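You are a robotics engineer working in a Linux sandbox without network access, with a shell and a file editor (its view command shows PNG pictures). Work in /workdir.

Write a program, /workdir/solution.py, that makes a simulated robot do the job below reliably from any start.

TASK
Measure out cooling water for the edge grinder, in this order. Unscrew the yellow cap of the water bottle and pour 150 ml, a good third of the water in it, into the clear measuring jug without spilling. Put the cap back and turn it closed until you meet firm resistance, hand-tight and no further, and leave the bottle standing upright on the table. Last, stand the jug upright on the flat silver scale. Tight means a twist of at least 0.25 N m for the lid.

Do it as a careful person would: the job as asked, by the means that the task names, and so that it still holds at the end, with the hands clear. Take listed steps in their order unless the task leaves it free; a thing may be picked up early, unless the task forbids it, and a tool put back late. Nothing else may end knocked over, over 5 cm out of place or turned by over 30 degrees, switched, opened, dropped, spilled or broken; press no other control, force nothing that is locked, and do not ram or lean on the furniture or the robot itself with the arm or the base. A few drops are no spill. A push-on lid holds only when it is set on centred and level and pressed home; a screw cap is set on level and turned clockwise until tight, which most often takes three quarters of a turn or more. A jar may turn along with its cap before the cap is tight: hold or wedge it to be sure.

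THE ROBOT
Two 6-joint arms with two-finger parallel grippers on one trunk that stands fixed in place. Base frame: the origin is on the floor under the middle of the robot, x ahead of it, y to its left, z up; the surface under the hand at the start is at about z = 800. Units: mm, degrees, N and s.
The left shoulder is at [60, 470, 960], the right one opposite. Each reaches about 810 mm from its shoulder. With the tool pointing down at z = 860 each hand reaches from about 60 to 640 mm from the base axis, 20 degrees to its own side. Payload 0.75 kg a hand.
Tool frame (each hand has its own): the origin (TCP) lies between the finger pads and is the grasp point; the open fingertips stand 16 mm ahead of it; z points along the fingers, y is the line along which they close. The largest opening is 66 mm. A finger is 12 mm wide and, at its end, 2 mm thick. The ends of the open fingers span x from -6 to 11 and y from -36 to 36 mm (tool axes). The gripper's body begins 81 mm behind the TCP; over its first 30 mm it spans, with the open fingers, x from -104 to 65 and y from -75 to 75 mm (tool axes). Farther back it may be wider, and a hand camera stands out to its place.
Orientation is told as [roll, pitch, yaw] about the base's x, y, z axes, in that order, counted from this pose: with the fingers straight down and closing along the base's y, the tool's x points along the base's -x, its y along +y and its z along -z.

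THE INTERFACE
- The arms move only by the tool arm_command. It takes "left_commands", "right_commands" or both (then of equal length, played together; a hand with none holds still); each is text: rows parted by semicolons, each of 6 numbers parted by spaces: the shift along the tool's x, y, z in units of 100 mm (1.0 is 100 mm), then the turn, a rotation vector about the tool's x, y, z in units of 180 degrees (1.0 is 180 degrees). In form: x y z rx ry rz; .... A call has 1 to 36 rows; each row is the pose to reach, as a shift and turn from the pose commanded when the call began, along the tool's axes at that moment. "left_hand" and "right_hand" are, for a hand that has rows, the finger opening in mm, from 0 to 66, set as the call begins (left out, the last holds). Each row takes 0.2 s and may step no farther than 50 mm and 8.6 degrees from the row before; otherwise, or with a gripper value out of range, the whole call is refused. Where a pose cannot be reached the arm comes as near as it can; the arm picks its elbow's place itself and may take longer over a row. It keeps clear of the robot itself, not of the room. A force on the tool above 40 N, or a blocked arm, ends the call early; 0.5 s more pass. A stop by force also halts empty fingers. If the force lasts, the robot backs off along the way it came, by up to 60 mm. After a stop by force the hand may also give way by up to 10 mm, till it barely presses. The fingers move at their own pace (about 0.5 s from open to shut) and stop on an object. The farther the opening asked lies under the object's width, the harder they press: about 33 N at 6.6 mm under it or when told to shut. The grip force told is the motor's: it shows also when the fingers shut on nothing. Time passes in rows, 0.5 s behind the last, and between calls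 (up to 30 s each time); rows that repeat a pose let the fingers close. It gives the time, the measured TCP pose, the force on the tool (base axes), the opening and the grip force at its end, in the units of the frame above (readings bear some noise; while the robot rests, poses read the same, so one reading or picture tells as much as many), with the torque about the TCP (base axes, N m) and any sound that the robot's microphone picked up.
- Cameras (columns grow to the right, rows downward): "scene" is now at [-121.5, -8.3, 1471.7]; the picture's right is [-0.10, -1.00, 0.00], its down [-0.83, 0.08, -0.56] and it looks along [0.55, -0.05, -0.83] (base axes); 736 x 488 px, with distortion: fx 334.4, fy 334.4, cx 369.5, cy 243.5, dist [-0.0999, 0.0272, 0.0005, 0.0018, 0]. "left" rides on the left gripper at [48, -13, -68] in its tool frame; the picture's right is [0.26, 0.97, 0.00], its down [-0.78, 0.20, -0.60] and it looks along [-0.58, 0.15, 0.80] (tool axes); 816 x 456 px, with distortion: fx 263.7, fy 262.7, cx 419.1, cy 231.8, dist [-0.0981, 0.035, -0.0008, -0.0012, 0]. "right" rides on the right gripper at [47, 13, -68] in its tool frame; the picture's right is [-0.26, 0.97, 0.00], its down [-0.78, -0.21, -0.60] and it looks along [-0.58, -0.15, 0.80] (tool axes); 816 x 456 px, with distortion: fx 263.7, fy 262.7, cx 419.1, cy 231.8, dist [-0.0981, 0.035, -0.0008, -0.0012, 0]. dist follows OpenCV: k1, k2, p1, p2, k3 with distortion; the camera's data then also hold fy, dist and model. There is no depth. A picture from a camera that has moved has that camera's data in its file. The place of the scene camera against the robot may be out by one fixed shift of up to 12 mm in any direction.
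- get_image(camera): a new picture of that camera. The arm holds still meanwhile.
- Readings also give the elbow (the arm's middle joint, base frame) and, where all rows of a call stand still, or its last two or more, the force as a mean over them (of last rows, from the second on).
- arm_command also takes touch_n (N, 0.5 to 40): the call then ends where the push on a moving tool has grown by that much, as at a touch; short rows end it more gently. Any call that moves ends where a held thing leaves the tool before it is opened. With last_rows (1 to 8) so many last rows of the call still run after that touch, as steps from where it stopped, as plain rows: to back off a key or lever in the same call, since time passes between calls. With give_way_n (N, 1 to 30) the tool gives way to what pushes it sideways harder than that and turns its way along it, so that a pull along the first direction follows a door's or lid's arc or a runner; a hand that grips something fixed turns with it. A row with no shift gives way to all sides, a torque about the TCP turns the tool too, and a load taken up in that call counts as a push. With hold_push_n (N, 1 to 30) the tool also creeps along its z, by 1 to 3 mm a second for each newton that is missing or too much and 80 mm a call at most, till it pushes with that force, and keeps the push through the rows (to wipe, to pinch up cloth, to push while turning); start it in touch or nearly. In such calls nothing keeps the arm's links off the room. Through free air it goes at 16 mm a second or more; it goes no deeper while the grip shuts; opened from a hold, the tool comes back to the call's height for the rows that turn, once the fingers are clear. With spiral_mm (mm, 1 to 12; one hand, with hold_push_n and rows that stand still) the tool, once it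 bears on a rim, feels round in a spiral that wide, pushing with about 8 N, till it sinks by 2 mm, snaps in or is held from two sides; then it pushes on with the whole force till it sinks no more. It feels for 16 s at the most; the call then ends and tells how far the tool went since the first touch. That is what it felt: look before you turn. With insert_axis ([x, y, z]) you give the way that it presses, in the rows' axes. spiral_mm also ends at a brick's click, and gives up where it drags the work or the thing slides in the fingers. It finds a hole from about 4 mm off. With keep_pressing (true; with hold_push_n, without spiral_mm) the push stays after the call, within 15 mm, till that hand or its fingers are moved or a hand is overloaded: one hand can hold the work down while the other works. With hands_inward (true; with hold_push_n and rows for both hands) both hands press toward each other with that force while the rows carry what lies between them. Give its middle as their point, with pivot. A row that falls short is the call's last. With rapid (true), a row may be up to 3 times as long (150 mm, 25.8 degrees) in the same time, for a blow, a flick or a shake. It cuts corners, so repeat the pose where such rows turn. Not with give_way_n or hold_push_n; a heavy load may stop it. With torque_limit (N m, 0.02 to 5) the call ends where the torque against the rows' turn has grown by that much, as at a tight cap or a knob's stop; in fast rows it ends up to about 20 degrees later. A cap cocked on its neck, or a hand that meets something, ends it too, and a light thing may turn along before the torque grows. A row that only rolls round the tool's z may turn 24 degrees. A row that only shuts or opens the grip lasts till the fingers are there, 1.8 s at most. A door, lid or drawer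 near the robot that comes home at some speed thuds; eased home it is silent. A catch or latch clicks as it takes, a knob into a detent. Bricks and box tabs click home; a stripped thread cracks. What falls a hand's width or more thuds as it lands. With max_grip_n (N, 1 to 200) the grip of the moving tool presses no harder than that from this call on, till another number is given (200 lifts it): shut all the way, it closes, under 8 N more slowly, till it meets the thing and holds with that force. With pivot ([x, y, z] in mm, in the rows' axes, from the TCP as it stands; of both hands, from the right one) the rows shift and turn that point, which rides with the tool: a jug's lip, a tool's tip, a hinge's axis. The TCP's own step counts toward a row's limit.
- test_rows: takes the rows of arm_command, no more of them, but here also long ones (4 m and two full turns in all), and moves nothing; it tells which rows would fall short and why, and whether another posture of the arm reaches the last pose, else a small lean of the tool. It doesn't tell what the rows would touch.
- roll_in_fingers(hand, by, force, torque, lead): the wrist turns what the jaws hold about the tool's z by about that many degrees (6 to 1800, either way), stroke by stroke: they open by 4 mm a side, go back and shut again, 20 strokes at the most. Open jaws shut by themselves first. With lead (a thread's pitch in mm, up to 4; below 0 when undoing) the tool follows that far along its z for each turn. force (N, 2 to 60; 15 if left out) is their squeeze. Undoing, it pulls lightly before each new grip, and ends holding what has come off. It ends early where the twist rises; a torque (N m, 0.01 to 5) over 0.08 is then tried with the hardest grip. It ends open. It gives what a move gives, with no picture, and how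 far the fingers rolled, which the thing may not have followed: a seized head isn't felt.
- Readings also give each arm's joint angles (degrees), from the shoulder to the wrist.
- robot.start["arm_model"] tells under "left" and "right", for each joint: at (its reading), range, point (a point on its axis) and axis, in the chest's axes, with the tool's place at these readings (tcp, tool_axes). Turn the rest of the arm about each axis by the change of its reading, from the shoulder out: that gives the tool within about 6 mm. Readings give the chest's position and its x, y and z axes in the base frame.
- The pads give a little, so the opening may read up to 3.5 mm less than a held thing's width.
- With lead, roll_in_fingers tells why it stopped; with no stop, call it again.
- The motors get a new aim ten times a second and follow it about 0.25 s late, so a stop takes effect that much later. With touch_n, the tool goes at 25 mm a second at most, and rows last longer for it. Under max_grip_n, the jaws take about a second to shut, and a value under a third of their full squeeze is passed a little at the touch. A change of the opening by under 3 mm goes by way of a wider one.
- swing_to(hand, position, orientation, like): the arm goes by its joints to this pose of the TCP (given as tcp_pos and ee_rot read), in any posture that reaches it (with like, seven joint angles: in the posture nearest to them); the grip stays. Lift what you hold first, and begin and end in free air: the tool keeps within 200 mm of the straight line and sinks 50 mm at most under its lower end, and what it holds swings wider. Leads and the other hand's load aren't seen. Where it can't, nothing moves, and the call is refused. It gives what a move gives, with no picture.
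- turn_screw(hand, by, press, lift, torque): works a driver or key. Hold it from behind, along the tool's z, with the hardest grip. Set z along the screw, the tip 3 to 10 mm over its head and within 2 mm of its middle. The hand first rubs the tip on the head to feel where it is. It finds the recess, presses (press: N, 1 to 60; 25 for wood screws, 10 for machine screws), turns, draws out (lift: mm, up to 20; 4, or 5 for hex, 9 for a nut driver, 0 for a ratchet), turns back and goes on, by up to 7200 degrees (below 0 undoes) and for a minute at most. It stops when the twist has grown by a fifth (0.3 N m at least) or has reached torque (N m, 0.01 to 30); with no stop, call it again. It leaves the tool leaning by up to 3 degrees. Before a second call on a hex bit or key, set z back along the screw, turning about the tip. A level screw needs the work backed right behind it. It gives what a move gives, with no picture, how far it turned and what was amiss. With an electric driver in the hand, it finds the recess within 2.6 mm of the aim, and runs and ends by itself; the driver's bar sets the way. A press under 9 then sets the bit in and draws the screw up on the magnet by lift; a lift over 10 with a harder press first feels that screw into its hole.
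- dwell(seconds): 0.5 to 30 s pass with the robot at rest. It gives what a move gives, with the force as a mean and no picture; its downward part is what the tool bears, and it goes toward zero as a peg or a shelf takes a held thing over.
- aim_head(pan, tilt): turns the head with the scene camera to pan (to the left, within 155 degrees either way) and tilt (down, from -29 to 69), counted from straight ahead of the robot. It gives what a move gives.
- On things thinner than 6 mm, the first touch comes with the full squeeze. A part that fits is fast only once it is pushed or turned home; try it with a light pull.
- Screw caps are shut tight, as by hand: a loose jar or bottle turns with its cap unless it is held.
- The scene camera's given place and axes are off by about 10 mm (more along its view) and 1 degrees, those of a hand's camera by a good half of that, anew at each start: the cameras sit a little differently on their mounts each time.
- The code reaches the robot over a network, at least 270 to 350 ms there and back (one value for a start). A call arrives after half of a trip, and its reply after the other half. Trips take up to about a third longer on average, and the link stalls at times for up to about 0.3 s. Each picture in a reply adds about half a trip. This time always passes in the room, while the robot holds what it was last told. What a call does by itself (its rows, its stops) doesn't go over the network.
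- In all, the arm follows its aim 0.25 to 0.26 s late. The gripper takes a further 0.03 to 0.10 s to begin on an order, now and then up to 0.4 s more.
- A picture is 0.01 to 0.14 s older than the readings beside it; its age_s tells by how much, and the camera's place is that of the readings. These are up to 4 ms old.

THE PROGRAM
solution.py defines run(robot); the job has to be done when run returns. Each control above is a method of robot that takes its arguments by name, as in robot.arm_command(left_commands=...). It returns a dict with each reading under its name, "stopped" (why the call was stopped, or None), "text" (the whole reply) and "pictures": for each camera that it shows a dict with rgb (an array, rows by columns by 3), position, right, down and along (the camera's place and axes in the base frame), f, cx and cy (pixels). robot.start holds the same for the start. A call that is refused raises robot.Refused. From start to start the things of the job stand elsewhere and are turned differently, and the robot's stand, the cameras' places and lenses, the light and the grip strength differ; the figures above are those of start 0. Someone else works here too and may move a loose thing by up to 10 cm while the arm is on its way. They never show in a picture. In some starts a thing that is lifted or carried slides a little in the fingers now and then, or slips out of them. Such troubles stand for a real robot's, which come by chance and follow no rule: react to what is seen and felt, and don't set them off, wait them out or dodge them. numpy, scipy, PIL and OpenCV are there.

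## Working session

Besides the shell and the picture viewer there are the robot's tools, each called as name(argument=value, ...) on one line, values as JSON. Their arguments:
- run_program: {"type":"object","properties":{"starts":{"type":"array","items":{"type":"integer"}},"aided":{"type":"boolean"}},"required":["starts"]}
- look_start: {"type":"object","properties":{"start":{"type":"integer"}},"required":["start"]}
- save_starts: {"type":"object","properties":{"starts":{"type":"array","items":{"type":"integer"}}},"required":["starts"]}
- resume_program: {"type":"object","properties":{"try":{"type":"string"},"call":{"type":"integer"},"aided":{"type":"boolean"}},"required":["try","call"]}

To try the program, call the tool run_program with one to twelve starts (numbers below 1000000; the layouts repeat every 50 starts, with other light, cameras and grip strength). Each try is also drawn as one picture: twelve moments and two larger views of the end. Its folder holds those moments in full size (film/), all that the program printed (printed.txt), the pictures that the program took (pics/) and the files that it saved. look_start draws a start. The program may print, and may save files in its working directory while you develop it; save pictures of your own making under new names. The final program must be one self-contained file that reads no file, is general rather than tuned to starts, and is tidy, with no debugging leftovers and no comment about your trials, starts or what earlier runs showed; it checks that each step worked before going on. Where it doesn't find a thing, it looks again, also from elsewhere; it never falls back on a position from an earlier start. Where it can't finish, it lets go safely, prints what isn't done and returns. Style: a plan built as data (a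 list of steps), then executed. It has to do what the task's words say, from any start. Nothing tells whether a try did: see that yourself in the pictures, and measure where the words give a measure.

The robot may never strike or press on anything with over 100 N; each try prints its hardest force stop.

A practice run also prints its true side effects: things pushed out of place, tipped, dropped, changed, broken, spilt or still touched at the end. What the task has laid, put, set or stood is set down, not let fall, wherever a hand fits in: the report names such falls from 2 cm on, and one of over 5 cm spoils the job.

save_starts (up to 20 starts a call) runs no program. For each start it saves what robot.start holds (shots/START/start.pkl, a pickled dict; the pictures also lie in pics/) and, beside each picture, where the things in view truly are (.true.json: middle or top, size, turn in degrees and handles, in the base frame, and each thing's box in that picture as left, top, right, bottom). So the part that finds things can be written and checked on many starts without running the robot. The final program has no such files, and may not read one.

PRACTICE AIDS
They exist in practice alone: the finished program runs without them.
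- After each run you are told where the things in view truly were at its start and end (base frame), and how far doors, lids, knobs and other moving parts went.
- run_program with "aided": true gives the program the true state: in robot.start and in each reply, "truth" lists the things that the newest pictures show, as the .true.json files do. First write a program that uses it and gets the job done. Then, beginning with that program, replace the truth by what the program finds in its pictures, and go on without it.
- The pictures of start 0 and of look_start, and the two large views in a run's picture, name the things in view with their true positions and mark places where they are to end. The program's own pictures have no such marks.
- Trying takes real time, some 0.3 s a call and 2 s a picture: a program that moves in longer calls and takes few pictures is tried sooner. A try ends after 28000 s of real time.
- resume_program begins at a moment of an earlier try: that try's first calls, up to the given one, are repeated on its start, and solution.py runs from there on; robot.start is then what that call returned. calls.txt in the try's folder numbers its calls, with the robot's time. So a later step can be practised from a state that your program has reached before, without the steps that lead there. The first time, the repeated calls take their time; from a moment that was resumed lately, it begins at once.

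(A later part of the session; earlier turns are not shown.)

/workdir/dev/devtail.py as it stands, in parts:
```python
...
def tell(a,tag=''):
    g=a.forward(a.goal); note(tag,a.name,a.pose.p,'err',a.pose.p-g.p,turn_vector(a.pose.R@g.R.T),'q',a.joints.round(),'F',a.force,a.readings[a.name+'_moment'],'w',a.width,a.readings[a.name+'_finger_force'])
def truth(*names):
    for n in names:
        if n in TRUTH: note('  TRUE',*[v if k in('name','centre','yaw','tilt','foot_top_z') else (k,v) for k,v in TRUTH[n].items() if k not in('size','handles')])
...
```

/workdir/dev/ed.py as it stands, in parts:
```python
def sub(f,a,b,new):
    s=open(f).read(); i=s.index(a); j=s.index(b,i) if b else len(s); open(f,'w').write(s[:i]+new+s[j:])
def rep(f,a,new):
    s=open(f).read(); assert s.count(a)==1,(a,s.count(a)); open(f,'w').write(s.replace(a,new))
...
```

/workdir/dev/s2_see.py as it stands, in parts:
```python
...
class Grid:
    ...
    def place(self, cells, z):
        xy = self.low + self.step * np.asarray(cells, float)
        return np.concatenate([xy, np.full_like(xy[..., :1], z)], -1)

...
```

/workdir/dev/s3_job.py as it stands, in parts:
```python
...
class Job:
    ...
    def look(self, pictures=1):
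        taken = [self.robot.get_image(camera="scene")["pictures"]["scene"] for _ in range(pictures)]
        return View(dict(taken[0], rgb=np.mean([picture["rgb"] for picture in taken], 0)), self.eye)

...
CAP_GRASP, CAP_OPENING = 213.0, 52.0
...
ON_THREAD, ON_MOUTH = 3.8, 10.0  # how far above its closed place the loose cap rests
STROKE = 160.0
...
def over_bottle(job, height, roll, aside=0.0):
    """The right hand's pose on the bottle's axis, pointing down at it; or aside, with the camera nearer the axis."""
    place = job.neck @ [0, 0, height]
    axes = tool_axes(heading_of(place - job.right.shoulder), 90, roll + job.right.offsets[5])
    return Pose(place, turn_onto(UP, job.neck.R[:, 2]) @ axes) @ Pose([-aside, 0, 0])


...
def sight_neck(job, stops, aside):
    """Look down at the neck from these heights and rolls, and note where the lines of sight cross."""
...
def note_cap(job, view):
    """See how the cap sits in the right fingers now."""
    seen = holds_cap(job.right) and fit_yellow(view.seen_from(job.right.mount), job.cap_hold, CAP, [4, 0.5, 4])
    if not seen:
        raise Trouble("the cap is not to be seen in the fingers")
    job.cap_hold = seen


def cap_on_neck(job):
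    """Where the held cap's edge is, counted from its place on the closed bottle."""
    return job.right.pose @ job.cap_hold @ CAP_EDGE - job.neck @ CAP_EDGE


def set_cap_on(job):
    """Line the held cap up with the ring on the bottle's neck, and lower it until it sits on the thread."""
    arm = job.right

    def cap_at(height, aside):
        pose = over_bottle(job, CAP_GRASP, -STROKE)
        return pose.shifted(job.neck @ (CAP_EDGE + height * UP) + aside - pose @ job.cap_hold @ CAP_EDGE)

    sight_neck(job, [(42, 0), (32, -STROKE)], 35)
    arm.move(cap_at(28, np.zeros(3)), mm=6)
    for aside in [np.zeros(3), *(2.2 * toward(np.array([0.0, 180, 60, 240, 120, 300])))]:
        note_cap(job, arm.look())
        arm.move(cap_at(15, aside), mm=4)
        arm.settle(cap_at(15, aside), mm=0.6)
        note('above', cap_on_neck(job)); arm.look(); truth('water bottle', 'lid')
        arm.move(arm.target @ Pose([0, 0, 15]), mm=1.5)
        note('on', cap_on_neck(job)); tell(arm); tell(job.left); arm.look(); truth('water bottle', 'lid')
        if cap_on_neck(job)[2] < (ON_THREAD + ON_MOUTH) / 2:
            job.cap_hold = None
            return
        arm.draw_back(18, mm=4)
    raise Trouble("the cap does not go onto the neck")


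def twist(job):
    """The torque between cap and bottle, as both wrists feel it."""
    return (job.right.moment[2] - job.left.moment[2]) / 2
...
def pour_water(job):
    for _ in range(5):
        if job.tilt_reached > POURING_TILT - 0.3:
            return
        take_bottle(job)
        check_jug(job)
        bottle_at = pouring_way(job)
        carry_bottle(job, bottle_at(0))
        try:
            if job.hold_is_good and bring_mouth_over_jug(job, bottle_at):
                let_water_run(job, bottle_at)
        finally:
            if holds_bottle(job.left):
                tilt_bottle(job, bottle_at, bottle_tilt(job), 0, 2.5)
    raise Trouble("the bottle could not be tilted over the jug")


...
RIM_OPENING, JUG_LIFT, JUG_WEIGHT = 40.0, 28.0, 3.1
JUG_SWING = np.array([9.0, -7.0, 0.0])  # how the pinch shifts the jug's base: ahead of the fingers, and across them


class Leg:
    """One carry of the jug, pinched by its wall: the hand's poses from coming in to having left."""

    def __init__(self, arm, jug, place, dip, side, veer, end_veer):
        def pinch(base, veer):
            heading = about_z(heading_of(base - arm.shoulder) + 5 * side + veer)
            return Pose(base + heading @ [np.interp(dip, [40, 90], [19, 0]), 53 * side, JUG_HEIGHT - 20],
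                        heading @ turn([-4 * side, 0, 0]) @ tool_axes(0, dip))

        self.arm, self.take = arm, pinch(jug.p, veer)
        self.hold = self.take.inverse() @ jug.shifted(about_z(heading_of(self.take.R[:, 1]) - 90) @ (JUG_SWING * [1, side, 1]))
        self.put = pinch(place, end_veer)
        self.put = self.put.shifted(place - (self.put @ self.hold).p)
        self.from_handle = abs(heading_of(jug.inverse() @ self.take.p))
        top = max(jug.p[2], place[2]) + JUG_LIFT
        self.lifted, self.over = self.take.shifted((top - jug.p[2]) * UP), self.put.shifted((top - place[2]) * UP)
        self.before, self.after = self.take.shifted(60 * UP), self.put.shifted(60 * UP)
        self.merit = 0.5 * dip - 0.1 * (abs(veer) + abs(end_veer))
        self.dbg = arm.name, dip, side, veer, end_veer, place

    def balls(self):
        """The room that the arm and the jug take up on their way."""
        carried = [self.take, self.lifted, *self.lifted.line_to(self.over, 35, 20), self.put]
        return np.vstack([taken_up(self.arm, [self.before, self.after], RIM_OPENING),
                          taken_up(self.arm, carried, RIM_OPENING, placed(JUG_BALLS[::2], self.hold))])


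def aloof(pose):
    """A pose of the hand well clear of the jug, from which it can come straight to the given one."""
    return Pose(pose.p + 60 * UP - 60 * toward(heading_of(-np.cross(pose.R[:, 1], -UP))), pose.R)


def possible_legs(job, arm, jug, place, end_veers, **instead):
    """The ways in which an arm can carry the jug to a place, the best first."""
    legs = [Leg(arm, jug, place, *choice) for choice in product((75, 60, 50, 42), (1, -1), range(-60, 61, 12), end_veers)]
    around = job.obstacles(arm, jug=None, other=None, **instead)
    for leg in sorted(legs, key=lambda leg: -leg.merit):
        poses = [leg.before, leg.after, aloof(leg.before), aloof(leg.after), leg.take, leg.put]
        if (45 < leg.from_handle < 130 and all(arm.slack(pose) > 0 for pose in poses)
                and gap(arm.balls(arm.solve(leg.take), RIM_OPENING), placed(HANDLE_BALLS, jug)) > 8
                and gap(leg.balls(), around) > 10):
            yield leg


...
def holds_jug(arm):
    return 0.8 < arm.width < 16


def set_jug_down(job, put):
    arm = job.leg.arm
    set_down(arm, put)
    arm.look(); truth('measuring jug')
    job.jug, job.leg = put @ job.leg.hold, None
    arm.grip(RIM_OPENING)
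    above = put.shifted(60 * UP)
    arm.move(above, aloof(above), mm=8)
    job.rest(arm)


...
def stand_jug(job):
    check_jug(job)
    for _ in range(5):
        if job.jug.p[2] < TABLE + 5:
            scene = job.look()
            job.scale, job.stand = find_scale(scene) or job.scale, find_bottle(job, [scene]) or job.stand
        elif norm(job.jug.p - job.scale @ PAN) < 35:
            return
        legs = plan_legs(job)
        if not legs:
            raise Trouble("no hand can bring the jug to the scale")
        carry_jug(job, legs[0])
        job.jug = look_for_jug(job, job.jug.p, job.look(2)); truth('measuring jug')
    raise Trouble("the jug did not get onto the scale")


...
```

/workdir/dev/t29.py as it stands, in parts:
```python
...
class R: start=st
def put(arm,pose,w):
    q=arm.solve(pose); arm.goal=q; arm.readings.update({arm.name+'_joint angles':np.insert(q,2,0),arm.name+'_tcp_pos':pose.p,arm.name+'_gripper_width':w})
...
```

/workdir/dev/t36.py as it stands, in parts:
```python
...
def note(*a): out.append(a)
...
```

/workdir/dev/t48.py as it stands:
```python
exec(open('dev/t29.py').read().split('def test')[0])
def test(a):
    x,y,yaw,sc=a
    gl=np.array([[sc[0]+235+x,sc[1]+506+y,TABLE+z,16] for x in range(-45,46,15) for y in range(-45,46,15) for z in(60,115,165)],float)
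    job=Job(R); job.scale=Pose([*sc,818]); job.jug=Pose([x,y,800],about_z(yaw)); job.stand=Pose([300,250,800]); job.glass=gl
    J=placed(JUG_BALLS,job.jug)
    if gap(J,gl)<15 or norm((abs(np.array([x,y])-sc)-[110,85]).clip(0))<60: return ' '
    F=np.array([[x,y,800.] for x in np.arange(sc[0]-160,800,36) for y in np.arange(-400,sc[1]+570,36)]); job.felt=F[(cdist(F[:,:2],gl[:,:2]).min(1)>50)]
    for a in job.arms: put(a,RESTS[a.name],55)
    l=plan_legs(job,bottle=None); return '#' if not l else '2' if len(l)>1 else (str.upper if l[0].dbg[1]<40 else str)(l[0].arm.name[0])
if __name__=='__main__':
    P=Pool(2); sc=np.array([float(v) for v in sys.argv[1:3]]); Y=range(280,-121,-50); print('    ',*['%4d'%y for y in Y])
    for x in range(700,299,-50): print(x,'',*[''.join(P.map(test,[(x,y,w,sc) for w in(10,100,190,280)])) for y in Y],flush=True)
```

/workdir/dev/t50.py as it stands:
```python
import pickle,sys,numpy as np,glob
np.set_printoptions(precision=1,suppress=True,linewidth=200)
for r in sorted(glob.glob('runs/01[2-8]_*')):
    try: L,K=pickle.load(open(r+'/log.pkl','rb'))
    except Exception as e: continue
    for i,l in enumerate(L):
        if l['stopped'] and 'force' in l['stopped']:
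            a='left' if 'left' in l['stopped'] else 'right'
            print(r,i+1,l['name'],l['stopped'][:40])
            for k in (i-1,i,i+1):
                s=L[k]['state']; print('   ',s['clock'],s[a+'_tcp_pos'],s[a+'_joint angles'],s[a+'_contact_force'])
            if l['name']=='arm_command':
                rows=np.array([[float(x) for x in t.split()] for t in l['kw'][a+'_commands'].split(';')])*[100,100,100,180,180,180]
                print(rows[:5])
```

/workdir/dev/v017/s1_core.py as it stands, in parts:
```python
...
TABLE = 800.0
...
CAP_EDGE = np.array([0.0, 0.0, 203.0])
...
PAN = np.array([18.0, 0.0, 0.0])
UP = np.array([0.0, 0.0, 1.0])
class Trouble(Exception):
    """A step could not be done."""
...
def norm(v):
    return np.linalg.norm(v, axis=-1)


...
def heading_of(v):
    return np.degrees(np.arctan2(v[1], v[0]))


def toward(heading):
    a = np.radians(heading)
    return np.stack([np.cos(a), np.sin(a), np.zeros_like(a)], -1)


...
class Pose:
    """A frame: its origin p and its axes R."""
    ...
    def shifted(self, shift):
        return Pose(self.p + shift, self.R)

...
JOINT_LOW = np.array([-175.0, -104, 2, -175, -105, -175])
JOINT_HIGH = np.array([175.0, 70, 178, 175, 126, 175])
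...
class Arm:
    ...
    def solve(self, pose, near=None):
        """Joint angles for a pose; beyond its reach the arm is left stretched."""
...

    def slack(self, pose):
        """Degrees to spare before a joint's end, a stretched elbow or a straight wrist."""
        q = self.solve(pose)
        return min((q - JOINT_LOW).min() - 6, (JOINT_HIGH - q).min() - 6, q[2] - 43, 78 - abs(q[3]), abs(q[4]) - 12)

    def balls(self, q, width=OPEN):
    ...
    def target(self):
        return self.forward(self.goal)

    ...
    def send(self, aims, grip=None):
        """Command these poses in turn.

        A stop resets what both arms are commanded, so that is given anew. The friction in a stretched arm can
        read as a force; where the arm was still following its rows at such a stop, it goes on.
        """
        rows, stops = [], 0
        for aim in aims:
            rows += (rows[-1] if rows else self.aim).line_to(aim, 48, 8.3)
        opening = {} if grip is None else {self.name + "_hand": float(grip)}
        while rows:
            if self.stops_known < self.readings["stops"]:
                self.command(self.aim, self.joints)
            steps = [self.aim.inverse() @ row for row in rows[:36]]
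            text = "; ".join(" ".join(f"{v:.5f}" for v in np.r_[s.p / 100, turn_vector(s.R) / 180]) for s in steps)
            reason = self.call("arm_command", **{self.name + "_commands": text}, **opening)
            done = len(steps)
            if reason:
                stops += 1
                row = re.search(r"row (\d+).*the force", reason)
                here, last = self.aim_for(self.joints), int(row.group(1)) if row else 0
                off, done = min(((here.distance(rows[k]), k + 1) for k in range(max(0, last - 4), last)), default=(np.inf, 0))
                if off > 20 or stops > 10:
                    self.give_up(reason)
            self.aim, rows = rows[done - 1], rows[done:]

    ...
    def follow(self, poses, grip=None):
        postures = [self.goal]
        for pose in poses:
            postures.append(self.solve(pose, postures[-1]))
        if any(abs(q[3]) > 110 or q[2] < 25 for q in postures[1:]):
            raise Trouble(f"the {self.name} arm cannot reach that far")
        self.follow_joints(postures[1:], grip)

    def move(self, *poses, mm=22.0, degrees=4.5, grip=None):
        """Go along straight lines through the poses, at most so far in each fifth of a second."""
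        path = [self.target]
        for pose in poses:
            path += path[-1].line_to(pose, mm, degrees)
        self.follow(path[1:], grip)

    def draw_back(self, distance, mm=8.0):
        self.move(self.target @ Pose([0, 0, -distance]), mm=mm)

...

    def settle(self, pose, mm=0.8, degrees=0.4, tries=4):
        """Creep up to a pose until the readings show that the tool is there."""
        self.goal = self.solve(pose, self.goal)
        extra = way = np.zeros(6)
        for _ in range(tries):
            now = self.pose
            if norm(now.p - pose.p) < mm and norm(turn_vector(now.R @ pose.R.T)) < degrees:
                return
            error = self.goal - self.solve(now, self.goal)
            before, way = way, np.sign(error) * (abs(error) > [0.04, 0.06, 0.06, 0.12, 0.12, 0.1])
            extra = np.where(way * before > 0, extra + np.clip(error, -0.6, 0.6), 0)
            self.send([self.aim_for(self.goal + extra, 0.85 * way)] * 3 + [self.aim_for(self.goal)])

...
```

```bash
cd /workdir && cat dev/ed.py dev/build.sh
cat > /tmp/e.py <<'E'
exec(open('dev/ed.py').read())
rep(C,'''    def slack(self, pose):
        """Degrees to spare before a joint's end, a stretched elbow or a straight wrist."""
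        q = self.solve(pose)
        return min((q - JOINT_LOW).min() - 6, (JOINT_HIGH - q).min() - 6, q[2] - 43, 78 - abs(q[3]), abs(q[4]) - 12)
''','''    def slack(self, pose, elbow=43.0):
        """Degrees to spare before a joint's end, a stretched elbow or a straight wrist."""
        q = self.solve(pose)
        return min((q - JOINT_LOW).min() - 6, (JOINT_HIGH - q).min() - 6, q[2] - elbow, 78 - abs(q[3]), abs(q[4]) - 12)
''')
rep(C,"if off > 20 or stops > 10:","if off > 38 or stops > 10:")
sub(J,"    sight_neck(job, [(42, 0), (32, -STROKE)], 35)",'    raise Trouble("the cap does not go onto the neck")','''    sight_neck(job, [(42, 0), (32, -STROKE)], 35)
    arm.move(cap_at(28), mm=6)
    for radius in (2.5, 3.5, 4.5):
        note_cap(job, arm.look())
        arm.move(cap_at(15), mm=4)
        arm.settle(cap_at(15), mm=0.6)
        note('above', cap_on_neck(job)); arm.look(); truth('water bottle', 'lid')
        arm.move(arm.target @ Pose([0, 0, 15]), mm=1.5)
        note('on', cap_on_neck(job)); tell(arm); tell(job.left); arm.look(); truth('water bottle', 'lid')
        for sense in (1, -1):
            if not cap_sits(job):
                arm.feel_round(radius, sense)
                note('on', cap_on_neck(job), 'spiral'); tell(arm); tell(job.left); arm.look(); truth('water bottle', 'lid')
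        if cap_sits(job):
            job.cap_hold = None
            return
        arm.draw_back(18, mm=4)
''')
rep(J,'''    def cap_at(height, aside):
        pose = over_bottle(job, CAP_GRASP, -STROKE)
        return pose.shifted(job.neck @ (CAP_EDGE + height * UP) + aside - pose @ job.cap_hold @ CAP_EDGE)
''','''    def cap_at(height):
        pose = over_bottle(job, CAP_GRASP, -STROKE)
        return pose.shifted(job.neck @ (CAP_EDGE + height * UP) - pose @ job.cap_hold @ CAP_EDGE)
''')
rep(J,'''def set_cap_on(job):
''','''def cap_sits(job):
    return cap_on_neck(job)[2] < (ON_THREAD + ON_MOUTH) / 2


def set_cap_on(job):
''')
rep(C,'''    def settle(self, pose,''','''    def feel_round(self, radius, sense):
        """Slide outward in a level spiral, and back in."""
        steps = np.arange(1, 34)
        shifts = radius * np.sin(steps * np.pi / steps[-1])[:, None] * toward(45.0 * sense * steps)
        self.follow([self.target.shifted(shift) for shift in shifts])

    def settle(self, pose,''')
sub(J,"        top = max(jug.p[2], place[2]) + JUG_LIFT","        self.dbg = arm.name",'''        top = max(jug.p[2], place[2]) + JUG_LIFT
        self.lifted, self.over = raised(self.take, top - jug.p[2]), raised(self.put, top - place[2])
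        self.before, self.after = raised(self.take, 60), raised(self.put, 60)
        stretch = max(0, 46 - arm.solve(self.take)[2])
        self.merit = 0.5 * dip - 0.1 * (abs(veer) + abs(end_veer)) - stretch
''')
rep(J,'''class Leg:
''','''def backward(pose):
    return toward(heading_of(pose.R[:, 1]) + 90)


def raised(pose, height):
    """A pinching hand's pose higher up. One that reaches out far comes back a little, so as not to stretch more."""
    return pose.shifted(height * (UP + np.interp(pose.R[2, 2], [-0.9, -0.7], [0, 0.25]) * backward(pose)))


def aloof(pose):
    """A pose of the hand well clear of the jug, from which it can come straight to the given one."""
    return pose.shifted(60 * (UP + backward(pose)))


class Leg:
''')
s=open(J).read(); i=s.rindex('def aloof(pose):'); j=s.index('def possible_legs'); open(J,'w').write(s[:i]+s[j:])
rep(J,"product((75, 60, 50, 42), (1, -1)","product(JUG_DIPS, (1, -1)")
rep(J,"JUG_SWING = np","JUG_DIPS = (75, 60, 50, 42, 35)\nJUG_SWING = np")
rep(J,'''        poses = [leg.before, leg.after, aloof(leg.before), aloof(leg.after), leg.take, leg.put]
        if (45 < leg.from_handle < 130 and all(arm.slack(pose) > 0 for pose in poses)
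''','''        if (45 < leg.from_handle < 130
                and all(arm.slack(pose, elbow=32) > 0 for pose in (leg.take, leg.before))
                and all(arm.slack(pose) > 0 for pose in (leg.put, leg.after, aloof(leg.before), aloof(leg.after)))
''')
rep(J,"0.8 < arm.width < 16","0.8 < arm.width < 20")
rep(J,"    above = put.shifted(60 * UP)\n","    above = raised(put, 60)\n")
rep(J,'''    for _ in range(5):
        if job.jug.p[2] < TABLE + 5:''','''    for leeway in (20, 20, 30, 35, 35):
        if job.jug.p[2] < TABLE + 5:''')
rep(J,"job.scale @ PAN) < 35:","job.scale @ PAN) < leeway:")
E
python3 /tmp/e.py && sed -n '/^RIM_OPENING/,/^def plan_legs/p' dev/s3_job.py && sed -n '/^def cap_on_neck/,/^def twist/p' dev/s3_job.py && time python3 dev/t48.py 440 -190
```

```text
def sub(f,a,b,new):
    s=open(f).read(); i=s.index(a); j=s.index(b,i) if b else len(s); open(f,'w').write(s[:i]+new+s[j:])
def rep(f,a,new):
    s=open(f).read(); assert s.count(a)==1,(a,s.count(a)); open(f,'w').write(s.replace(a,new))
C,S,F,J='dev/s1_core.py','dev/s2_see.py','dev/s2b_find.py','dev/s3_job.py'
#!/bin/bash
cd /workdir; cat dev/s1_core.py dev/s2_see.py $(ls dev/s2b_*.py dev/s3_job.py 2>/dev/null) $1 dev/devtail.py > solution.py; python3 -m py_compile solution.py
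RIM_OPENING, JUG_LIFT, JUG_WEIGHT = 40.0, 28.0, 3.1
JUG_DIPS = (75, 60, 50, 42, 35)
JUG_SWING = np.array([9.0, -7.0, 0.0])  # how the pinch shifts the jug's base: ahead of the fingers, and across them


def backward(pose):
    return toward(heading_of(pose.R[:, 1]) + 90)


def raised(pose, height):
    """A pinching hand's pose higher up. One that reaches out far comes back a little, so as not to stretch more."""
    return pose.shifted(height * (UP + np.interp(pose.R[2, 2], [-0.9, -0.7], [0, 0.25]) * backward(pose)))


def aloof(pose):
    """A pose of the hand well clear of the jug, from which it can come straight to the given one."""
    return pose.shifted(60 * (UP + backward(pose)))


class Leg:
    """One carry of the jug, pinched by its wall: the hand's poses from coming in to having left."""

    def __init__(self, arm, jug, place, dip, side, veer, end_veer):
        def pinch(base, veer):
            heading = about_z(heading_of(base - arm.shoulder) + 5 * side + veer)
            return Pose(base + heading @ [np.interp(dip, [40, 90], [19, 0]), 53 * side, JUG_HEIGHT - 20],
                        heading @ turn([-4 * side, 0, 0]) @ tool_axes(0, dip))

        self.arm, self.take = arm, pinch(jug.p, veer)
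        self.hold = self.take.inverse() @ jug.shifted(about_z(heading_of(self.take.R[:, 1]) - 90) @ (JUG_SWING * [1, side, 1]))
        self.put = pinch(place, end_veer)
        self.put = self.put.shifted(place - (self.put @ self.hold).p)
        self.from_handle = abs(heading_of(jug.inverse() @ self.take.p))
        top = max(jug.p[2], place[2]) + JUG_LIFT
        self.lifted, self.over = raised(self.take, top - jug.p[2]), raised(self.put, top - place[2])
        self.before, self.after = raised(self.take, 60), raised(self.put, 60)
        stretch = max(0, 46 - arm.solve(self.take)[2])
        self.merit = 0.5 * dip - 0.1 * (abs(veer) + abs(end_veer)) - stretch
        self.dbg = arm.name, dip, side, veer, end_veer, place

    def balls(self):
        """The room that the arm and the jug take up on their way."""
        carried = [self.take, self.lifted, *self.lifted.line_to(self.over, 35, 20), self.put]
        return np.vstack([taken_up(self.arm, [self.before, self.after], RIM_OPENING),
                          taken_up(self.arm, carried, RIM_OPENING, placed(JUG_BALLS[::2], self.hold))])


def possible_legs(job, arm, jug, place, end_veers, **instead):
    """The ways in which an arm can carry the jug to a place, the best first."""
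    legs = [Leg(arm, jug, place, *choice) for choice in product(JUG_DIPS, (1, -1), range(-60, 61, 12), end_veers)]
    around = job.obstacles(arm, jug=None, other=None, **instead)
    for leg in sorted(legs, key=lambda leg: -leg.merit):
        if (45 < leg.from_handle < 130
                and all(arm.slack(pose, elbow=32) > 0 for pose in (leg.take, leg.before))
                and all(arm.slack(pose) > 0 for pose in (leg.put, leg.after, aloof(leg.before), aloof(leg.after)))
                and gap(arm.balls(arm.solve(leg.take), RIM_OPENING), placed(HANDLE_BALLS, jug)) > 8
                and gap(leg.balls(), around) > 10):
            yield leg


def plan_legs(job, **instead):
def cap_on_neck(job):
    """Where the held cap's edge is, counted from its place on the closed bottle."""
    return job.right.pose @ job.cap_hold @ CAP_EDGE - job.neck @ CAP_EDGE


def cap_sits(job):
    return cap_on_neck(job)[2] < (ON_THREAD + ON_MOUTH) / 2


def set_cap_on(job):
    """Line the held cap up with the ring on the bottle's neck, and lower it until it sits on the thread."""
    arm = job.right

    def cap_at(height):
        pose = over_bottle(job, CAP_GRASP, -STROKE)
        return pose.shifted(job.neck @ (CAP_EDGE + height * UP) - pose @ job.cap_hold @ CAP_EDGE)

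    sight_neck(job, [(42, 0), (32, -STROKE)], 35)
    arm.move(cap_at(28), mm=6)
    for radius in (2.5, 3.5, 4.5):
        note_cap(job, arm.look())
        arm.move(cap_at(15), mm=4)
        arm.settle(cap_at(15), mm=0.6)
        note('above', cap_on_neck(job)); arm.look(); truth('water bottle', 'lid')
        arm.move(arm.target @ Pose([0, 0, 15]), mm=1.5)
        note('on', cap_on_neck(job)); tell(arm); tell(job.left); arm.look(); truth('water bottle', 'lid')
        for sense in (1, -1):
            if not cap_sits(job):
                arm.feel_round(radius, sense)
                note('on', cap_on_neck(job), 'spiral'); tell(arm); tell(job.left); arm.look(); truth('water bottle', 'lid')
        if cap_sits(job):
            job.cap_hold = None
            return
        arm.draw_back(18, mm=4)
    raise Trouble("the cap does not go onto the neck")


def twist(job):
      280  230  180  130   80   30  -20  -70 -120
700            2 2  2222 #### #### #### #### r#r#
650            2 2  2222 2222 2222 2#2# rrr# rrrr
600            2222 2222 2222 2222 rrrr rrrr     
550        2 2 2222 2222 2222 rrrr rrrr          
500   222 2222 2222 2222 rrrr rrrr rrrr          
450  2222 2222 2222 rrrr rrrr rrrr rrrr          
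400  2222 2222 2222 rrrr rrrr rrrr rrrr          
350  2222 2222 rrrr rrrr rrrr rrrr rrrr          
300  2222 2222 rrrr rrrr rrrr rrrr rrrr          
real	1m28.404s
user	2m48.213s
sys	0m0.191s
```

```bash
cd /workdir && cat > dev/x19.py <<'E'

_sn=sight_neck; FLAG=[]
def sight_neck(job,stops,aside):
    _sn(job,stops,aside)
    if job.cap_hold and not FLAG:
        FLAG.append(1); d=2.0*toward(np.random.default_rng(int(job.stand.p[0])).uniform(0,360)); job.neck_shift=job.neck_shift+d; note('inject',d)
_sj=stand_jug
def stand_jug(job):
    global JUG_DIPS
    if not FLAG[1:]:
        FLAG.append(2)
        if norm(job.jug.p[:2]-[419,48])<25 or norm(job.jug.p[:2]-[460,20])<22: JUG_DIPS=(35,)
        if norm(job.jug.p[:2]-[529,67])<22:
            d=norm((job.jug.p-job.right.shoulder)[:2]); JUG_DIPS=(float(np.interp(d,[700,718,735],[50,42,35])),); job.arms=[job.right]
    else: JUG_DIPS=(75,60,50,42,35); job.arms=[job.left,job.right]
    _sj(job)
E
dev/build.sh dev/x19.py
```

```text
(no output)
```

run_program(starts=[22,23,24,25,26,20], aided=true)

```text
start 22: the program ran to its end; ended at 438 s after 177 calls; force stops 0; side effects: none; picture: runs/019_start22/film.png
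truly, at the start (base frame, mm): water bottle middle [386.0, 46.0, 906.0], turned -27.0 degrees; measuring jug middle [620.0, 67.0, 872.0], turned 158.0 degrees; bench scale pan top [458.0, -140.0, 818.0], turned -90.0 degrees; lid middle [386.0, 46.0, 1010.0], turned -27.0 degrees; bench scale tare button middle [354.0, -195.0, 819.0], slid to -0.0 (shut 0.0, open 2.0); bench scale middle [440.0, -140.0, 809.0], turned -90.0 degrees; first square of the single glass strip middle [302.0, -297.0, 802.0], turned -91.0 degrees; second square of the single glass strip middle [411.0, -299.0, 802.0], turned -91.0 degrees
truly, at the end (base frame, mm): water bottle middle [416.0, 142.0, 906.0], turned -19.0 degrees; measuring jug middle [446.0, -121.0, 890.0], turned 135.0 degrees; bench scale pan top [458.0, -140.0, 818.0], turned -90.0 degrees; lid middle [416.0, 142.0, 1010.0], turned 41.0 degrees; single glass square middle [308.0, -467.0, 802.0], turned -83.0 degrees; first square of the single glass strip middle [302.0, -297.0, 802.0], turned -91.0 degrees; second square of the single glass strip middle [411.0, -299.0, 802.0], turned -91.0 degrees; bench scale tare button middle [354.0, -195.0, 819.0], slid to -0.0 (shut 0.0, open 2.0); top square of the stack middle [675.0, 365.0, 973.0], turned -89.0 degrees; stacked glass square middle [674.0, 367.0, 963.0], turned -90.0 degrees; stacked glass square middle [677.0, 365.0, 968.0], turned -90.0 degrees
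truly, parts that move: bench scale tare button slides from 0 (shut) to 2 (open) mm: -0 at the start, -0 to -0 on the way, -0 at the end
cpu 32

start 23: the program ran to its end; ended at 423 s after 178 calls; force stops 0; side effects: none; picture: runs/019_start23/film.png
truly, at the start (base frame, mm): water bottle middle [520.0, 239.0, 906.0], turned -117.0 degrees; measuring jug middle [352.0, 106.0, 872.0], turned 125.0 degrees; bench scale pan top [408.0, -140.0, 818.0], turned -90.0 degrees; lid middle [520.0, 239.0, 1010.0], turned -117.0 degrees; single glass square middle [258.0, -467.0, 802.0], turned -83.0 degrees; first square of the single glass strip middle [252.0, -297.0, 802.0], turned -91.0 degrees; second square of the single glass strip middle [361.0, -299.0, 802.0], turned -91.0 degrees; top square of the stack middle [625.0, 366.0, 973.0], turned -89.0 degrees; stacked glass square middle [627.0, 365.0, 968.0], turned -90.0 degrees; stacked glass square middle [624.0, 367.0, 963.0], turned -90.0 degrees; stacked glass square middle [624.0, 366.0, 958.0], turned -90.0 degrees; stacked glass square middle [624.0, 364.0, 953.0], turned -89.0 degrees; stacked glass square middle [624.0, 365.0, 948.0], turned -89.0 degrees; stacked glass square middle [624.0, 366.0, 943.0], turned -89.0 degrees; stacked glass square middle [622.0, 365.0, 938.0], turned -89.0 degrees; third square of the single glass strip middle [470.0, -301.0, 802.0], turned -91.0 degrees
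truly, at the end (base frame, mm): water bottle middle [472.0, 304.0, 906.0], turned -135.0 degrees; measuring jug middle [414.0, -121.0, 890.0], turned 82.0 degrees; bench scale pan top [408.0, -140.0, 818.0], turned -90.0 degrees; lid middle [472.0, 304.0, 1010.0], turned -63.0 degrees; single glass square middle [258.0, -467.0, 802.0], turned -83.0 degrees; first square of the single glass strip middle [252.0, -297.0, 802.0], turned -91.0 degrees; second square of the single glass strip middle [361.0, -299.0, 802.0], turned -91.0 degrees; top square of the stack middle [625.0, 366.0, 973.0], turned -89.0 degrees; stacked glass square middle [627.0, 365.0, 968.0], turned -90.0 degrees; stacked glass square middle [624.0, 367.0, 963.0], turned -90.0 degrees; bench scale tare button middle [304.0, -195.0, 819.0], slid to -0.0 (shut 0.0, open 2.0); stacked glass square middle [624.0, 366.0, 958.0], turned -90.0 degrees; stacked glass square middle [624.0, 364.0, 953.0], turned -89.0 degrees; stacked glass square middle [624.0, 365.0, 948.0], turned -89.0 degrees; stacked glass square middle [624.0, 366.0, 943.0], turned -89.0 degrees; stacked glass square middle [622.0, 365.0, 938.0], turned -89.0 degrees
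truly, parts that move: bench scale tare button slides from 0 (shut) to 2 (open) mm: -0 at the start, -0 to -0 on the way, -0 at the end
cpu 33

start 24: the program ran to its end; ended at 543 s after 236 calls; force stops 0; side effects: none; picture: runs/019_start24/film.png
truly, at the start (base frame, mm): water bottle middle [537.0, 196.0, 906.0], turned 178.0 degrees; measuring jug middle [404.0, 53.0, 872.0], turned 160.0 degrees; bench scale pan top [458.0, -190.0, 818.0], turned -90.0 degrees; lid middle [537.0, 196.0, 1010.0], turned 178.0 degrees; single glass square middle [308.0, -517.0, 802.0], turned -83.0 degrees; first square of the single glass strip middle [302.0, -347.0, 802.0], turned -91.0 degrees; second square of the single glass strip middle [411.0, -349.0, 802.0], turned -91.0 degrees; bench scale tare button middle [354.0, -245.0, 819.0], slid to -0.0 (shut 0.0, open 2.0); third square of the single glass strip middle [520.0, -351.0, 802.0], turned -91.0 degrees; top square of the stack middle [675.0, 316.0, 973.0], turned -89.0 degrees; stacked glass square middle [677.0, 315.0, 968.0], turned -90.0 degrees; stacked glass square middle [674.0, 317.0, 963.0], turned -90.0 degrees; stacked glass square middle [674.0, 316.0, 958.0], turned -90.0 degrees; stacked glass square middle [674.0, 314.0, 953.0], turned -89.0 degrees
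truly, at the end (base frame, mm): water bottle middle [539.0, 195.0, 906.0], turned 171.0 degrees; measuring jug middle [443.0, -192.0, 890.0], turned 180.0 degrees; bench scale pan top [458.0, -190.0, 818.0], turned -90.0 degrees; lid middle [539.0, 195.0, 1010.0], turned -131.0 degrees; first square of the single glass strip middle [302.0, -347.0, 802.0], turned -91.0 degrees; single glass square middle [308.0, -517.0, 802.0], turned -83.0 degrees; bench scale tare button middle [354.0, -245.0, 819.0], slid to -0.0 (shut 0.0, open 2.0); second square of the single glass strip middle [411.0, -349.0, 802.0], turned -91.0 degrees
truly, parts that move: bench scale tare button slides from 0 (shut) to 2 (open) mm: -0 at the start, -0 to -0 on the way, -0 at the end
Trouble: the cap does not go onto the neck.
Trouble: no hand can bring the jug to the scale.
cpu 39

start 25: the program ran to its end; ended at 421 s after 173 calls; force stops 0; side effects: none; picture: runs/019_start25/film.png
truly, at the start (base frame, mm): water bottle middle [318.0, 191.0, 906.0], turned -7.0 degrees; measuring jug middle [475.0, 20.0, 872.0], turned 0.0 degrees; bench scale pan top [408.0, -140.0, 818.0], turned -90.0 degrees; lid middle [318.0, 191.0, 1010.0], turned -7.0 degrees; single glass square middle [258.0, -467.0, 802.0], turned -83.0 degrees; first square of the single glass strip middle [252.0, -297.0, 802.0], turned -91.0 degrees; second square of the single glass strip middle [361.0, -299.0, 802.0], turned -91.0 degrees; top square of the stack middle [625.0, 366.0, 973.0], turned -89.0 degrees; stacked glass square middle [627.0, 365.0, 968.0], turned -90.0 degrees; stacked glass square middle [624.0, 367.0, 963.0], turned -90.0 degrees; stacked glass square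 middle [624.0, 366.0, 958.0], turned -90.0 degrees; stacked glass square middle [624.0, 364.0, 953.0], turned -89.0 degrees; stacked glass square middle [624.0, 365.0, 948.0], turned -89.0 degrees; stacked glass square middle [624.0, 366.0, 943.0], turned -89.0 degrees; stacked glass square middle [622.0, 365.0, 938.0], turned -89.0 degrees; third square of the single glass strip middle [470.0, -301.0, 802.0], turned -91.0 degrees
truly, at the end (base frame, mm): water bottle middle [322.0, 189.0, 906.0], turned -7.0 degrees; measuring jug middle [416.0, -149.0, 890.0], turned -31.0 degrees; bench scale pan top [408.0, -140.0, 818.0], turned -90.0 degrees; lid middle [322.0, 189.0, 1010.0], turned 51.0 degrees; single glass square middle [258.0, -467.0, 802.0], turned -83.0 degrees; first square of the single glass strip middle [252.0, -297.0, 802.0], turned -91.0 degrees; second square of the single glass strip middle [361.0, -299.0, 802.0], turned -91.0 degrees; top square of the stack middle [625.0, 366.0, 973.0], turned -89.0 degrees; stacked glass square middle [627.0, 365.0, 968.0], turned -90.0 degrees; stacked glass square middle [624.0, 367.0, 963.0], turned -90.0 degrees; stacked glass square middle [624.0, 366.0, 958.0], turned -90.0 degrees; bench scale tare button middle [304.0, -195.0, 819.0], slid to -0.0 (shut 0.0, open 2.0); stacked glass square middle [624.0, 364.0, 953.0], turned -89.0 degrees; stacked glass square middle [624.0, 365.0, 948.0], turned -89.0 degrees; stacked glass square middle [624.0, 366.0, 943.0], turned -89.0 degrees; stacked glass square middle [622.0, 365.0, 938.0], turned -89.0 degrees
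truly, parts that move: bench scale tare button slides from 0 (shut) to 2 (open) mm: -0 at the start, -0 to -0 on the way, -0 at the end
cpu 29

start 26: the program ran to its end; ended at 609 s after 267 calls; force stops 3, the hardest at 40 N; side effects: none; picture: runs/019_start26/film.png
truly, at the start (base frame, mm): water bottle middle [530.0, 209.0, 906.0], turned -9.0 degrees; measuring jug middle [525.0, 20.0, 872.0], turned 0.0 degrees; bench scale pan top [458.0, -140.0, 818.0], turned -90.0 degrees; lid middle [530.0, 209.0, 1010.0], turned -9.0 degrees; single glass square middle [308.0, -467.0, 802.0], turned -83.0 degrees; first square of the single glass strip middle [302.0, -297.0, 802.0], turned -91.0 degrees; second square of the single glass strip middle [411.0, -299.0, 802.0], turned -91.0 degrees; bench scale tare button middle [354.0, -195.0, 819.0], slid to -0.0 (shut 0.0, open 2.0); top square of the stack middle [675.0, 366.0, 973.0], turned -89.0 degrees; stacked glass square middle [677.0, 365.0, 968.0], turned -90.0 degrees; third square of the single glass strip middle [520.0, -301.0, 802.0], turned -91.0 degrees; stacked glass square middle [674.0, 367.0, 963.0], turned -90.0 degrees
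truly, at the end (base frame, mm): water bottle middle [526.0, 211.0, 906.0], turned -10.0 degrees; measuring jug middle [481.0, -130.0, 890.0], turned 4.0 degrees; bench scale pan top [458.0, -140.0, 818.0], turned -90.0 degrees; lid middle [526.0, 211.0, 1010.0], turned -180.0 degrees; single glass square middle [308.0, -467.0, 802.0], turned -83.0 degrees; first square of the single glass strip middle [302.0, -297.0, 802.0], turned -91.0 degrees; second square of the single glass strip middle [411.0, -299.0, 802.0], turned -91.0 degrees; bench scale tare button middle [354.0, -195.0, 819.0], slid to -0.0 (shut 0.0, open 2.0); top square of the stack middle [675.0, 366.0, 973.0], turned -89.0 degrees; stacked glass square middle [677.0, 365.0, 968.0], turned -90.0 degrees; stacked glass square middle [674.0, 367.0, 963.0], turned -90.0 degrees; stacked glass square middle [674.0, 366.0, 958.0], turned -90.0 degrees; stacked glass square middle [674.0, 364.0, 953.0], turned -89.0 degrees
truly, parts that move: bench scale tare button slides from 0 (shut) to 2 (open) mm: -0 at the start, -0 to -0 on the way, -0 at the end
Trouble: the right arm was stopped (stopped (right hand): the force on the tool passed its limit at 40 N (the readings are from after the stop); the commanded pose is now the measured one).
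cpu 34

start 20: the program ran to its end; ended at 400 s after 178 calls; force stops 5, the hardest at 40 N; side effects: jug is still touched; picture: runs/019_start20/film.png
truly, at the start (base frame, mm): water bottle middle [357.0, 77.0, 906.0], turned -75.0 degrees; measuring jug middle [544.0, 64.0, 872.0], turned -13.0 degrees; bench scale pan top [408.0, -190.0, 818.0], turned -90.0 degrees; lid middle [357.0, 77.0, 1010.0], turned -75.0 degrees; bench scale tare button middle [304.0, -245.0, 819.0], slid to -0.0 (shut 0.0, open 2.0); bench scale middle [390.0, -190.0, 809.0], turned -90.0 degrees; first square of the single glass strip middle [252.0, -347.0, 802.0], turned -91.0 degrees; second square of the single glass strip middle [361.0, -349.0, 802.0], turned -91.0 degrees; top square of the stack middle [625.0, 315.0, 973.0], turned -89.0 degrees; stacked glass square middle [627.0, 315.0, 968.0], turned -90.0 degrees; stacked glass square middle [624.0, 317.0, 963.0], turned -90.0 degrees; stacked glass square middle [624.0, 316.0, 958.0], turned -90.0 degrees; stacked glass square middle [624.0, 314.0, 953.0], turned -89.0 degrees
truly, at the end (base frame, mm): water bottle middle [355.0, 79.0, 906.0], turned -76.0 degrees; measuring jug middle [533.0, 58.0, 874.0], turned -16.0 degrees; bench scale pan top [408.0, -190.0, 818.0], turned -90.0 degrees; lid middle [355.0, 79.0, 1010.0], turned -21.0 degrees; bench scale middle [390.0, -190.0, 809.0], turned -90.0 degrees; stacked glass square middle [622.0, 315.0, 923.0], turned -89.0 degrees; stacked glass square middle [622.0, 315.0, 909.0], turned -90.0 degrees; stacked glass square middle [621.0, 316.0, 919.0], turned -88.0 degrees; stacked glass square middle [622.0, 315.0, 938.0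], turned -89.0 degrees; stacked glass square middle [620.0, 315.0, 899.0], turned -89.0 degrees; stacked glass square middle [623.0, 315.0, 933.0], turned -89.0 degrees; tenth square from the top of the stack middle [624.0, 315.0, 928.0], turned -89.0 degrees; stacked glass square middle [622.0, 316.0, 914.0], turned -90.0 degrees; stacked glass square middle [624.0, 314.0, 953.0], turned -89.0 degrees; stacked glass square middle [621.0, 315.0, 894.0], turned -89.0 degrees; stacked glass square middle [620.0, 316.0, 904.0], turned -89.0 degrees
truly, parts that move: bench scale tare button slides from 0 (shut) to 2 (open) mm: -0 at the start, -0 to -0 on the way, -0 at the end
Trouble: the right arm was stopped (stopped in row 9 (right hand): the force on the tool passed its limit at 40 N (the readings are from after the stop); the commanded pose is now the measured one).
Trouble: the right arm was stopped (stopped in row 5 (right hand): the force on the tool passed its limit at 40 N (the readings are from after the stop); the commanded pose is now the measured one).
Trouble: the right arm was stopped (stopped in row 6 (right hand): the force on the tool passed its limit at 40 N (the readings are from after the stop); the commanded pose is now the measured one).
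Trouble: the right arm was stopped (stopped in row 3 (right hand): the force on the tool passed its limit at 40 N (the readings are from after the stop); the commanded pose is now the measured one).
Not done: stand the jug on the scale.
cpu 29
```

```bash
cd /workdir; for r in runs/019_*; do echo -n "$(basename $r): "; grep -E "\] (above|on|inject) \[" $r/n.txt | sed -E 's/^\[[0-9 ]+\] //; s/above //; s/^on /->/' | tr -s ' ' | tr '\n' ' ' | cut -c1-600; echo; done; awk 'f||/water 36/{f=1;print}' runs/019_start20/n.txt | cut -c1-190;  grep -B8 -A8 "TROUBLE" runs/019_start26/n.txt | cut -c1-200
```

```text
019_start20: inject [-0.4 2. 0. ] [ 0.2 0.2 14.9] ->[ 0.4 -0.4 9.1] ->[ 0.8 -0.1 2.3] spiral 

019_start22: inject [1.9 0.5 0. ] [ 0.3 0.2 13.8] ->[-0.2 -1.2 8.7] ->[-1.9 -0.3 2.5] spiral 

019_start23: inject [ 0.5 -1.9 0. ] [ 0.4 0.5 14.5] ->[ 0.5 1.9 -0.1] 

019_start24: inject [ 2. -0.3 0. ] [-0.2 -0. 15.2] ->[-0.3 -0.9 9.9] ->[-1.2 0.2 9.8] spiral ->[-1. -0. 9.5] spiral [-0.6 -0.9 13.5] ->[0. 0.2 9.9] ->[-0.4 0.7 9.8] spiral ->[-1.7 0.4 9.5] spiral [ 0.6 -0. 13.9] ->[ 0.2 -0.7 9. ] ->[-0.5 0.6 9.1] spiral ->[-1.7 -0.1 8.6] spiral [-0.1 0.2 15.4] ->[ 0.2 -1.1 4.4] 

019_start25: inject [0.1 2. 0. ] [ 0.4 0.5 14. ] ->[-0.3 -0.3 10. ] ->[-1. -0. 9.2] spiral ->[-0. -0.1 3.1] spiral 

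019_start26: inject [1.6 1.2 0. ] [-0.1 0.2 13.4] ->[-0. -0.4 8.8] ->[-0.3 -0.5 8.8] spiral ->[-0.9 0.4 8.4] spiral [-0.2 -0.7 14.1] ->[ 1.1 -0.7 8.7] ->[-0.8 0.5 8.3] spiral ->[-2. -0.7 7.5] spiral [ 0.8 0.6 12.6] ->[-0.3 -1.1 7.5] ->[-1. 0. 7.] spiral ->[-1.4 -0.3 6.9] spiral 

[212 487]   yellow 5 [517.1 216.8 800. ] moved [-0.3 -0.1 -0. ] share 0.98
[212 487] leg ('right', 60, -1, -24, 0, array([ 453.7, -134.5,  818. ]))
[217 501]   jug at [-0.6  0.9  0. ] 3.0 score 11.0
[219 509] pinch right [530.9 -19.8 922.8] err [-0.4 -1.1 -2.5] [-0.6  0.2  0.3] q [ 47.  47.  49. -12.  57.  32.] F [-5.8 -6.9 -0.6] [0.07, -0.37, 0.12] w 4.0 33.0
[220 509]   TRUE measuring jug [530.0, 25.0, 877.0] -9.0 6 [796.0, 959.0]
[221 513] lifted right [530.5 -20.6 972.4] err [ 1.2 -1.3  1.1] [-0.5 -0.1  0.4] q [ 47.  46.  41. -12.  66.  30.] F [-17.5 -19.1 -11.2] [0.2, -0.31, 0.14] w 4.0 33.0
[222 514]    > arm_command ['stopped in row 3 (right hand): the force on the tool passed its limit at 40 N (the readings are from after the stop); the commanded pose is now the measured one']
[223 516]    > swing_to ['stopped (right hand): the force on the tool passed its limit at 40 N (the readings are from after the stop); the commanded pose is now the measured one']
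[223 516] TROUBLE the right arm was stopped (stopped (right hand): the force on the tool passed its limit at 40 N (the readings are from after the stop); the commanded pose is now the measured one)
[226 516]   TRUE water bottle [526.0, 211.0, 906.0] -10.0 0 [800.0, 1013.0]
[226 516]   TRUE lid [526.0, 211.0, 1010.0] -180.0 0 [1004.0, 1017.0]
[226 516]   TRUE measuring jug [524.0, 14.0, 920.0] -8.0 5 [838.0, 1001.0]
[230 528] down right [531.7 -19.1 921.7] err [ 0.5 -0.5  1.4] [-0.1 -0.4  0.3] q [ 47.  46.  49. -13.  56.  33.] F [ -9.2 -10.   -6.2] [0.3, -0.56, 0.07] w 3.8 33.2
[231 530] down right [532.1 -18.3 921.8] err [0.8 0.3 7.5] [ 0.2 -0.9  0.4] q [ 47.  46.  50. -13.  55.  33.] F [3.9 4.2 3.8] [-0.19, 0.12, 0.02] w 3.8 33.0
[232 530]   TRUE measuring jug [532.0, 27.0, 877.0] -9.0 6 [796.0, 957.0]
[238 547] == stand the jug on the scale
[240 547]   jug at [-1.7  7.2  0. ] -6.0 score 8.33
```

```bash
cd /workdir && sed -i "s/runs\/01\[2-8\]_\*/runs\/'+sys.argv[1]+'*/; s/print(rows\[:5\])/print(rows[:int(l['stopped'].split()[3])][-3:])/" dev/t50.py && python3 dev/t50.py 019
```

```text
runs/019_start20 158 arm_command stopped in row 9 (right hand): the force
    378.9 [557.4, 12.2, 918.6] [51.0, 54.9, 0.0, 38.8, -30.9, 53.7, 59.0] [4.6, 6.7, 1.1]
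    382.0 [550.2, 11.0, 920.7] [51.5, 54.8, 0.0, 38.0, -30.3, 56.7, 57.5] [5.2, 8.5, -0.4]
    382.0 [550.2, 11.0, 920.7] [51.5, 54.8, 0.0, 38.0, -30.3, 56.7, 57.5] [5.2, 8.5, -0.4]
[[-33.1   9.6 -45.2  -1.7  -1.8   0.7]
 [-34.9  10.  -48.7  -1.7  -1.8   0.7]
 [-36.6  10.4 -52.2  -1.7  -1.8   0.7]]
runs/019_start20 163 arm_command stopped in row 5 (right hand): the force
    384.8 [551.0, 10.2, 920.1] [51.5, 54.8, 0.0, 38.1, -30.6, 56.6, 57.4] [9.3, 11.4, -2.4]
    386.6 [548.2, 10.3, 921.3] [51.6, 54.7, 0.0, 37.9, -30.1, 57.5, 56.4] [0.5, -0.3, 0.5]
    386.6 [548.2, 10.3, 921.3] [51.6, 54.7, 0.0, 37.9, -30.1, 57.5, 56.4] [0.5, -0.3, 0.5]
[[-27.6   6.6 -35.2  -2.   -1.7   1.5]
 [-32.    7.3 -41.4  -2.3  -1.9   1.7]
 [-36.3   8.  -47.6  -2.6  -2.1   2. ]]
runs/019_start20 168 arm_command stopped in row 6 (right hand): the force
    389.4 [549.6, 10.0, 925.0] [51.6, 54.6, 0.0, 37.4, -30.3, 57.8, 55.9] [6.3, 9.3, -0.1]
    391.4 [547.5, 10.9, 928.7] [51.7, 54.5, 0.0, 36.7, -29.6, 58.7, 55.8] [7.4, 10.0, 1.3]
    391.4 [547.5, 10.9, 928.7] [51.7, 54.5, 0.0, 36.7, -29.6, 58.7, 55.8] [7.4, 10.0, 1.3]
[[-32.9   6.4 -40.3  -2.5  -2.2   2.6]
 [-37.4   7.1 -46.3  -2.9  -2.5   2.9]
 [-41.9   7.8 -52.3  -3.2  -2.8   3.2]]
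runs/019_start20 173 arm_command stopped in row 4 (right hand): the force
    394.1 [547.7, 10.2, 928.5] [51.7, 54.5, 0.0, 36.7, -29.7, 58.8, 55.5] [7.7, 9.7, -2.5]
    395.6 [546.0, 9.4, 921.7] [51.7, 54.6, 0.0, 37.6, -29.4, 58.5, 55.6] [8.6, 11.7, 0.4]
    396.9 [546.2, 9.2, 926.1] [51.7, 54.5, 0.0, 37.1, -29.5, 58.9, 55.5] [10.1, 11.5, -9.8]
[[-17.6   2.4 -23.3  -1.5  -1.1   1.7]
 [-21.8   2.4 -29.1  -1.7  -1.3   2.1]
 [-30.1   4.4 -37.5  -2.4  -2.1   2.8]]
runs/019_start20 175 arm_command stopped in row 3 (right hand): the force
    396.9 [546.2, 9.2, 926.1] [51.7, 54.5, 0.0, 37.1, -29.5, 58.9, 55.5] [10.1, 11.5, -9.8]
    398.2 [544.8, 9.6, 921.9] [51.7, 54.5, 0.0, 37.6, -29.3, 58.7, 55.7] [9.2, 11.8, -0.1]
    398.2 [544.8, 9.6, 921.9] [51.7, 54.5, 0.0, 37.6, -29.3, 58.7, 55.7] [9.2, 11.8, -0.1]
[[ -4.2   0.2  -5.7  -0.2  -0.2   0.4]
 [ -8.5   0.5 -11.3  -0.4  -0.4   0.9]
 [-16.8   2.8 -19.6  -1.2  -1.2   1.5]]
runs/019_start26 222 arm_command stopped in row 3 (right hand): the force
    513.2 [535.0, -25.8, 973.3] [47.4, 46.3, 0.0, 39.9, -15.4, 66.6, 27.2] [-17.5, -19.1, -11.2]
    514.5 [531.4, -32.6, 959.4] [47.0, 44.6, 0.0, 45.3, -15.1, 63.9, 26.5] [-23.5, -25.7, -9.6]
    515.9 [530.9, -34.7, 967.7] [46.8, 43.4, 0.0, 46.2, -14.7, 63.5, 26.1] [-16.3, -18.5, -7.0]
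[[ -1.4  -9.1 -14.5  -1.1  -1.   -0.8]
 [  4.  -16.8 -16.7  -1.6  -0.9  -1.8]
 [  9.4 -24.5 -18.8  -2.1  -0.7  -2.8]]
runs/019_start26 223 swing_to stopped (right hand): the force on the t
    514.5 [531.4, -32.6, 959.4] [47.0, 44.6, 0.0, 45.3, -15.1, 63.9, 26.5] [-23.5, -25.7, -9.6]
    515.9 [530.9, -34.7, 967.7] [46.8, 43.4, 0.0, 46.2, -14.7, 63.5, 26.1] [-16.3, -18.5, -7.0]
    515.9 [530.9, -34.7, 967.7] [46.8, 43.4, 0.0, 46.2, -14.7, 63.5, 26.1] [-16.3, -18.5, -7.0]
runs/019_start26 251 arm_command stopped in row 3 (right hand): the force
    570.1 [473.5, 72.9, 969.9] [54.5, 45.3, 0.0, 45.8, -8.1, 49.5, -2.1] [-6.8, -8.2, -8.3]
    571.5 [470.2, 61.7, 958.0] [54.1, 43.3, 0.0, 51.1, -8.2, 47.6, -1.3] [-18.7, -26.3, -7.5]
    572.6 [470.8, 62.1, 965.8] [54.2, 42.8, 0.0, 51.0, -8.5, 47.4, -1.4] [17.4, 24.8, -2.3]
[[ -0.6  -6.4 -17.3   0.5  -1.2   0.5]
 [  7.3  -8.3 -22.3   0.7  -1.1   0.7]
 [ 15.1 -10.2 -27.4   0.9  -1.    0.9]]
```

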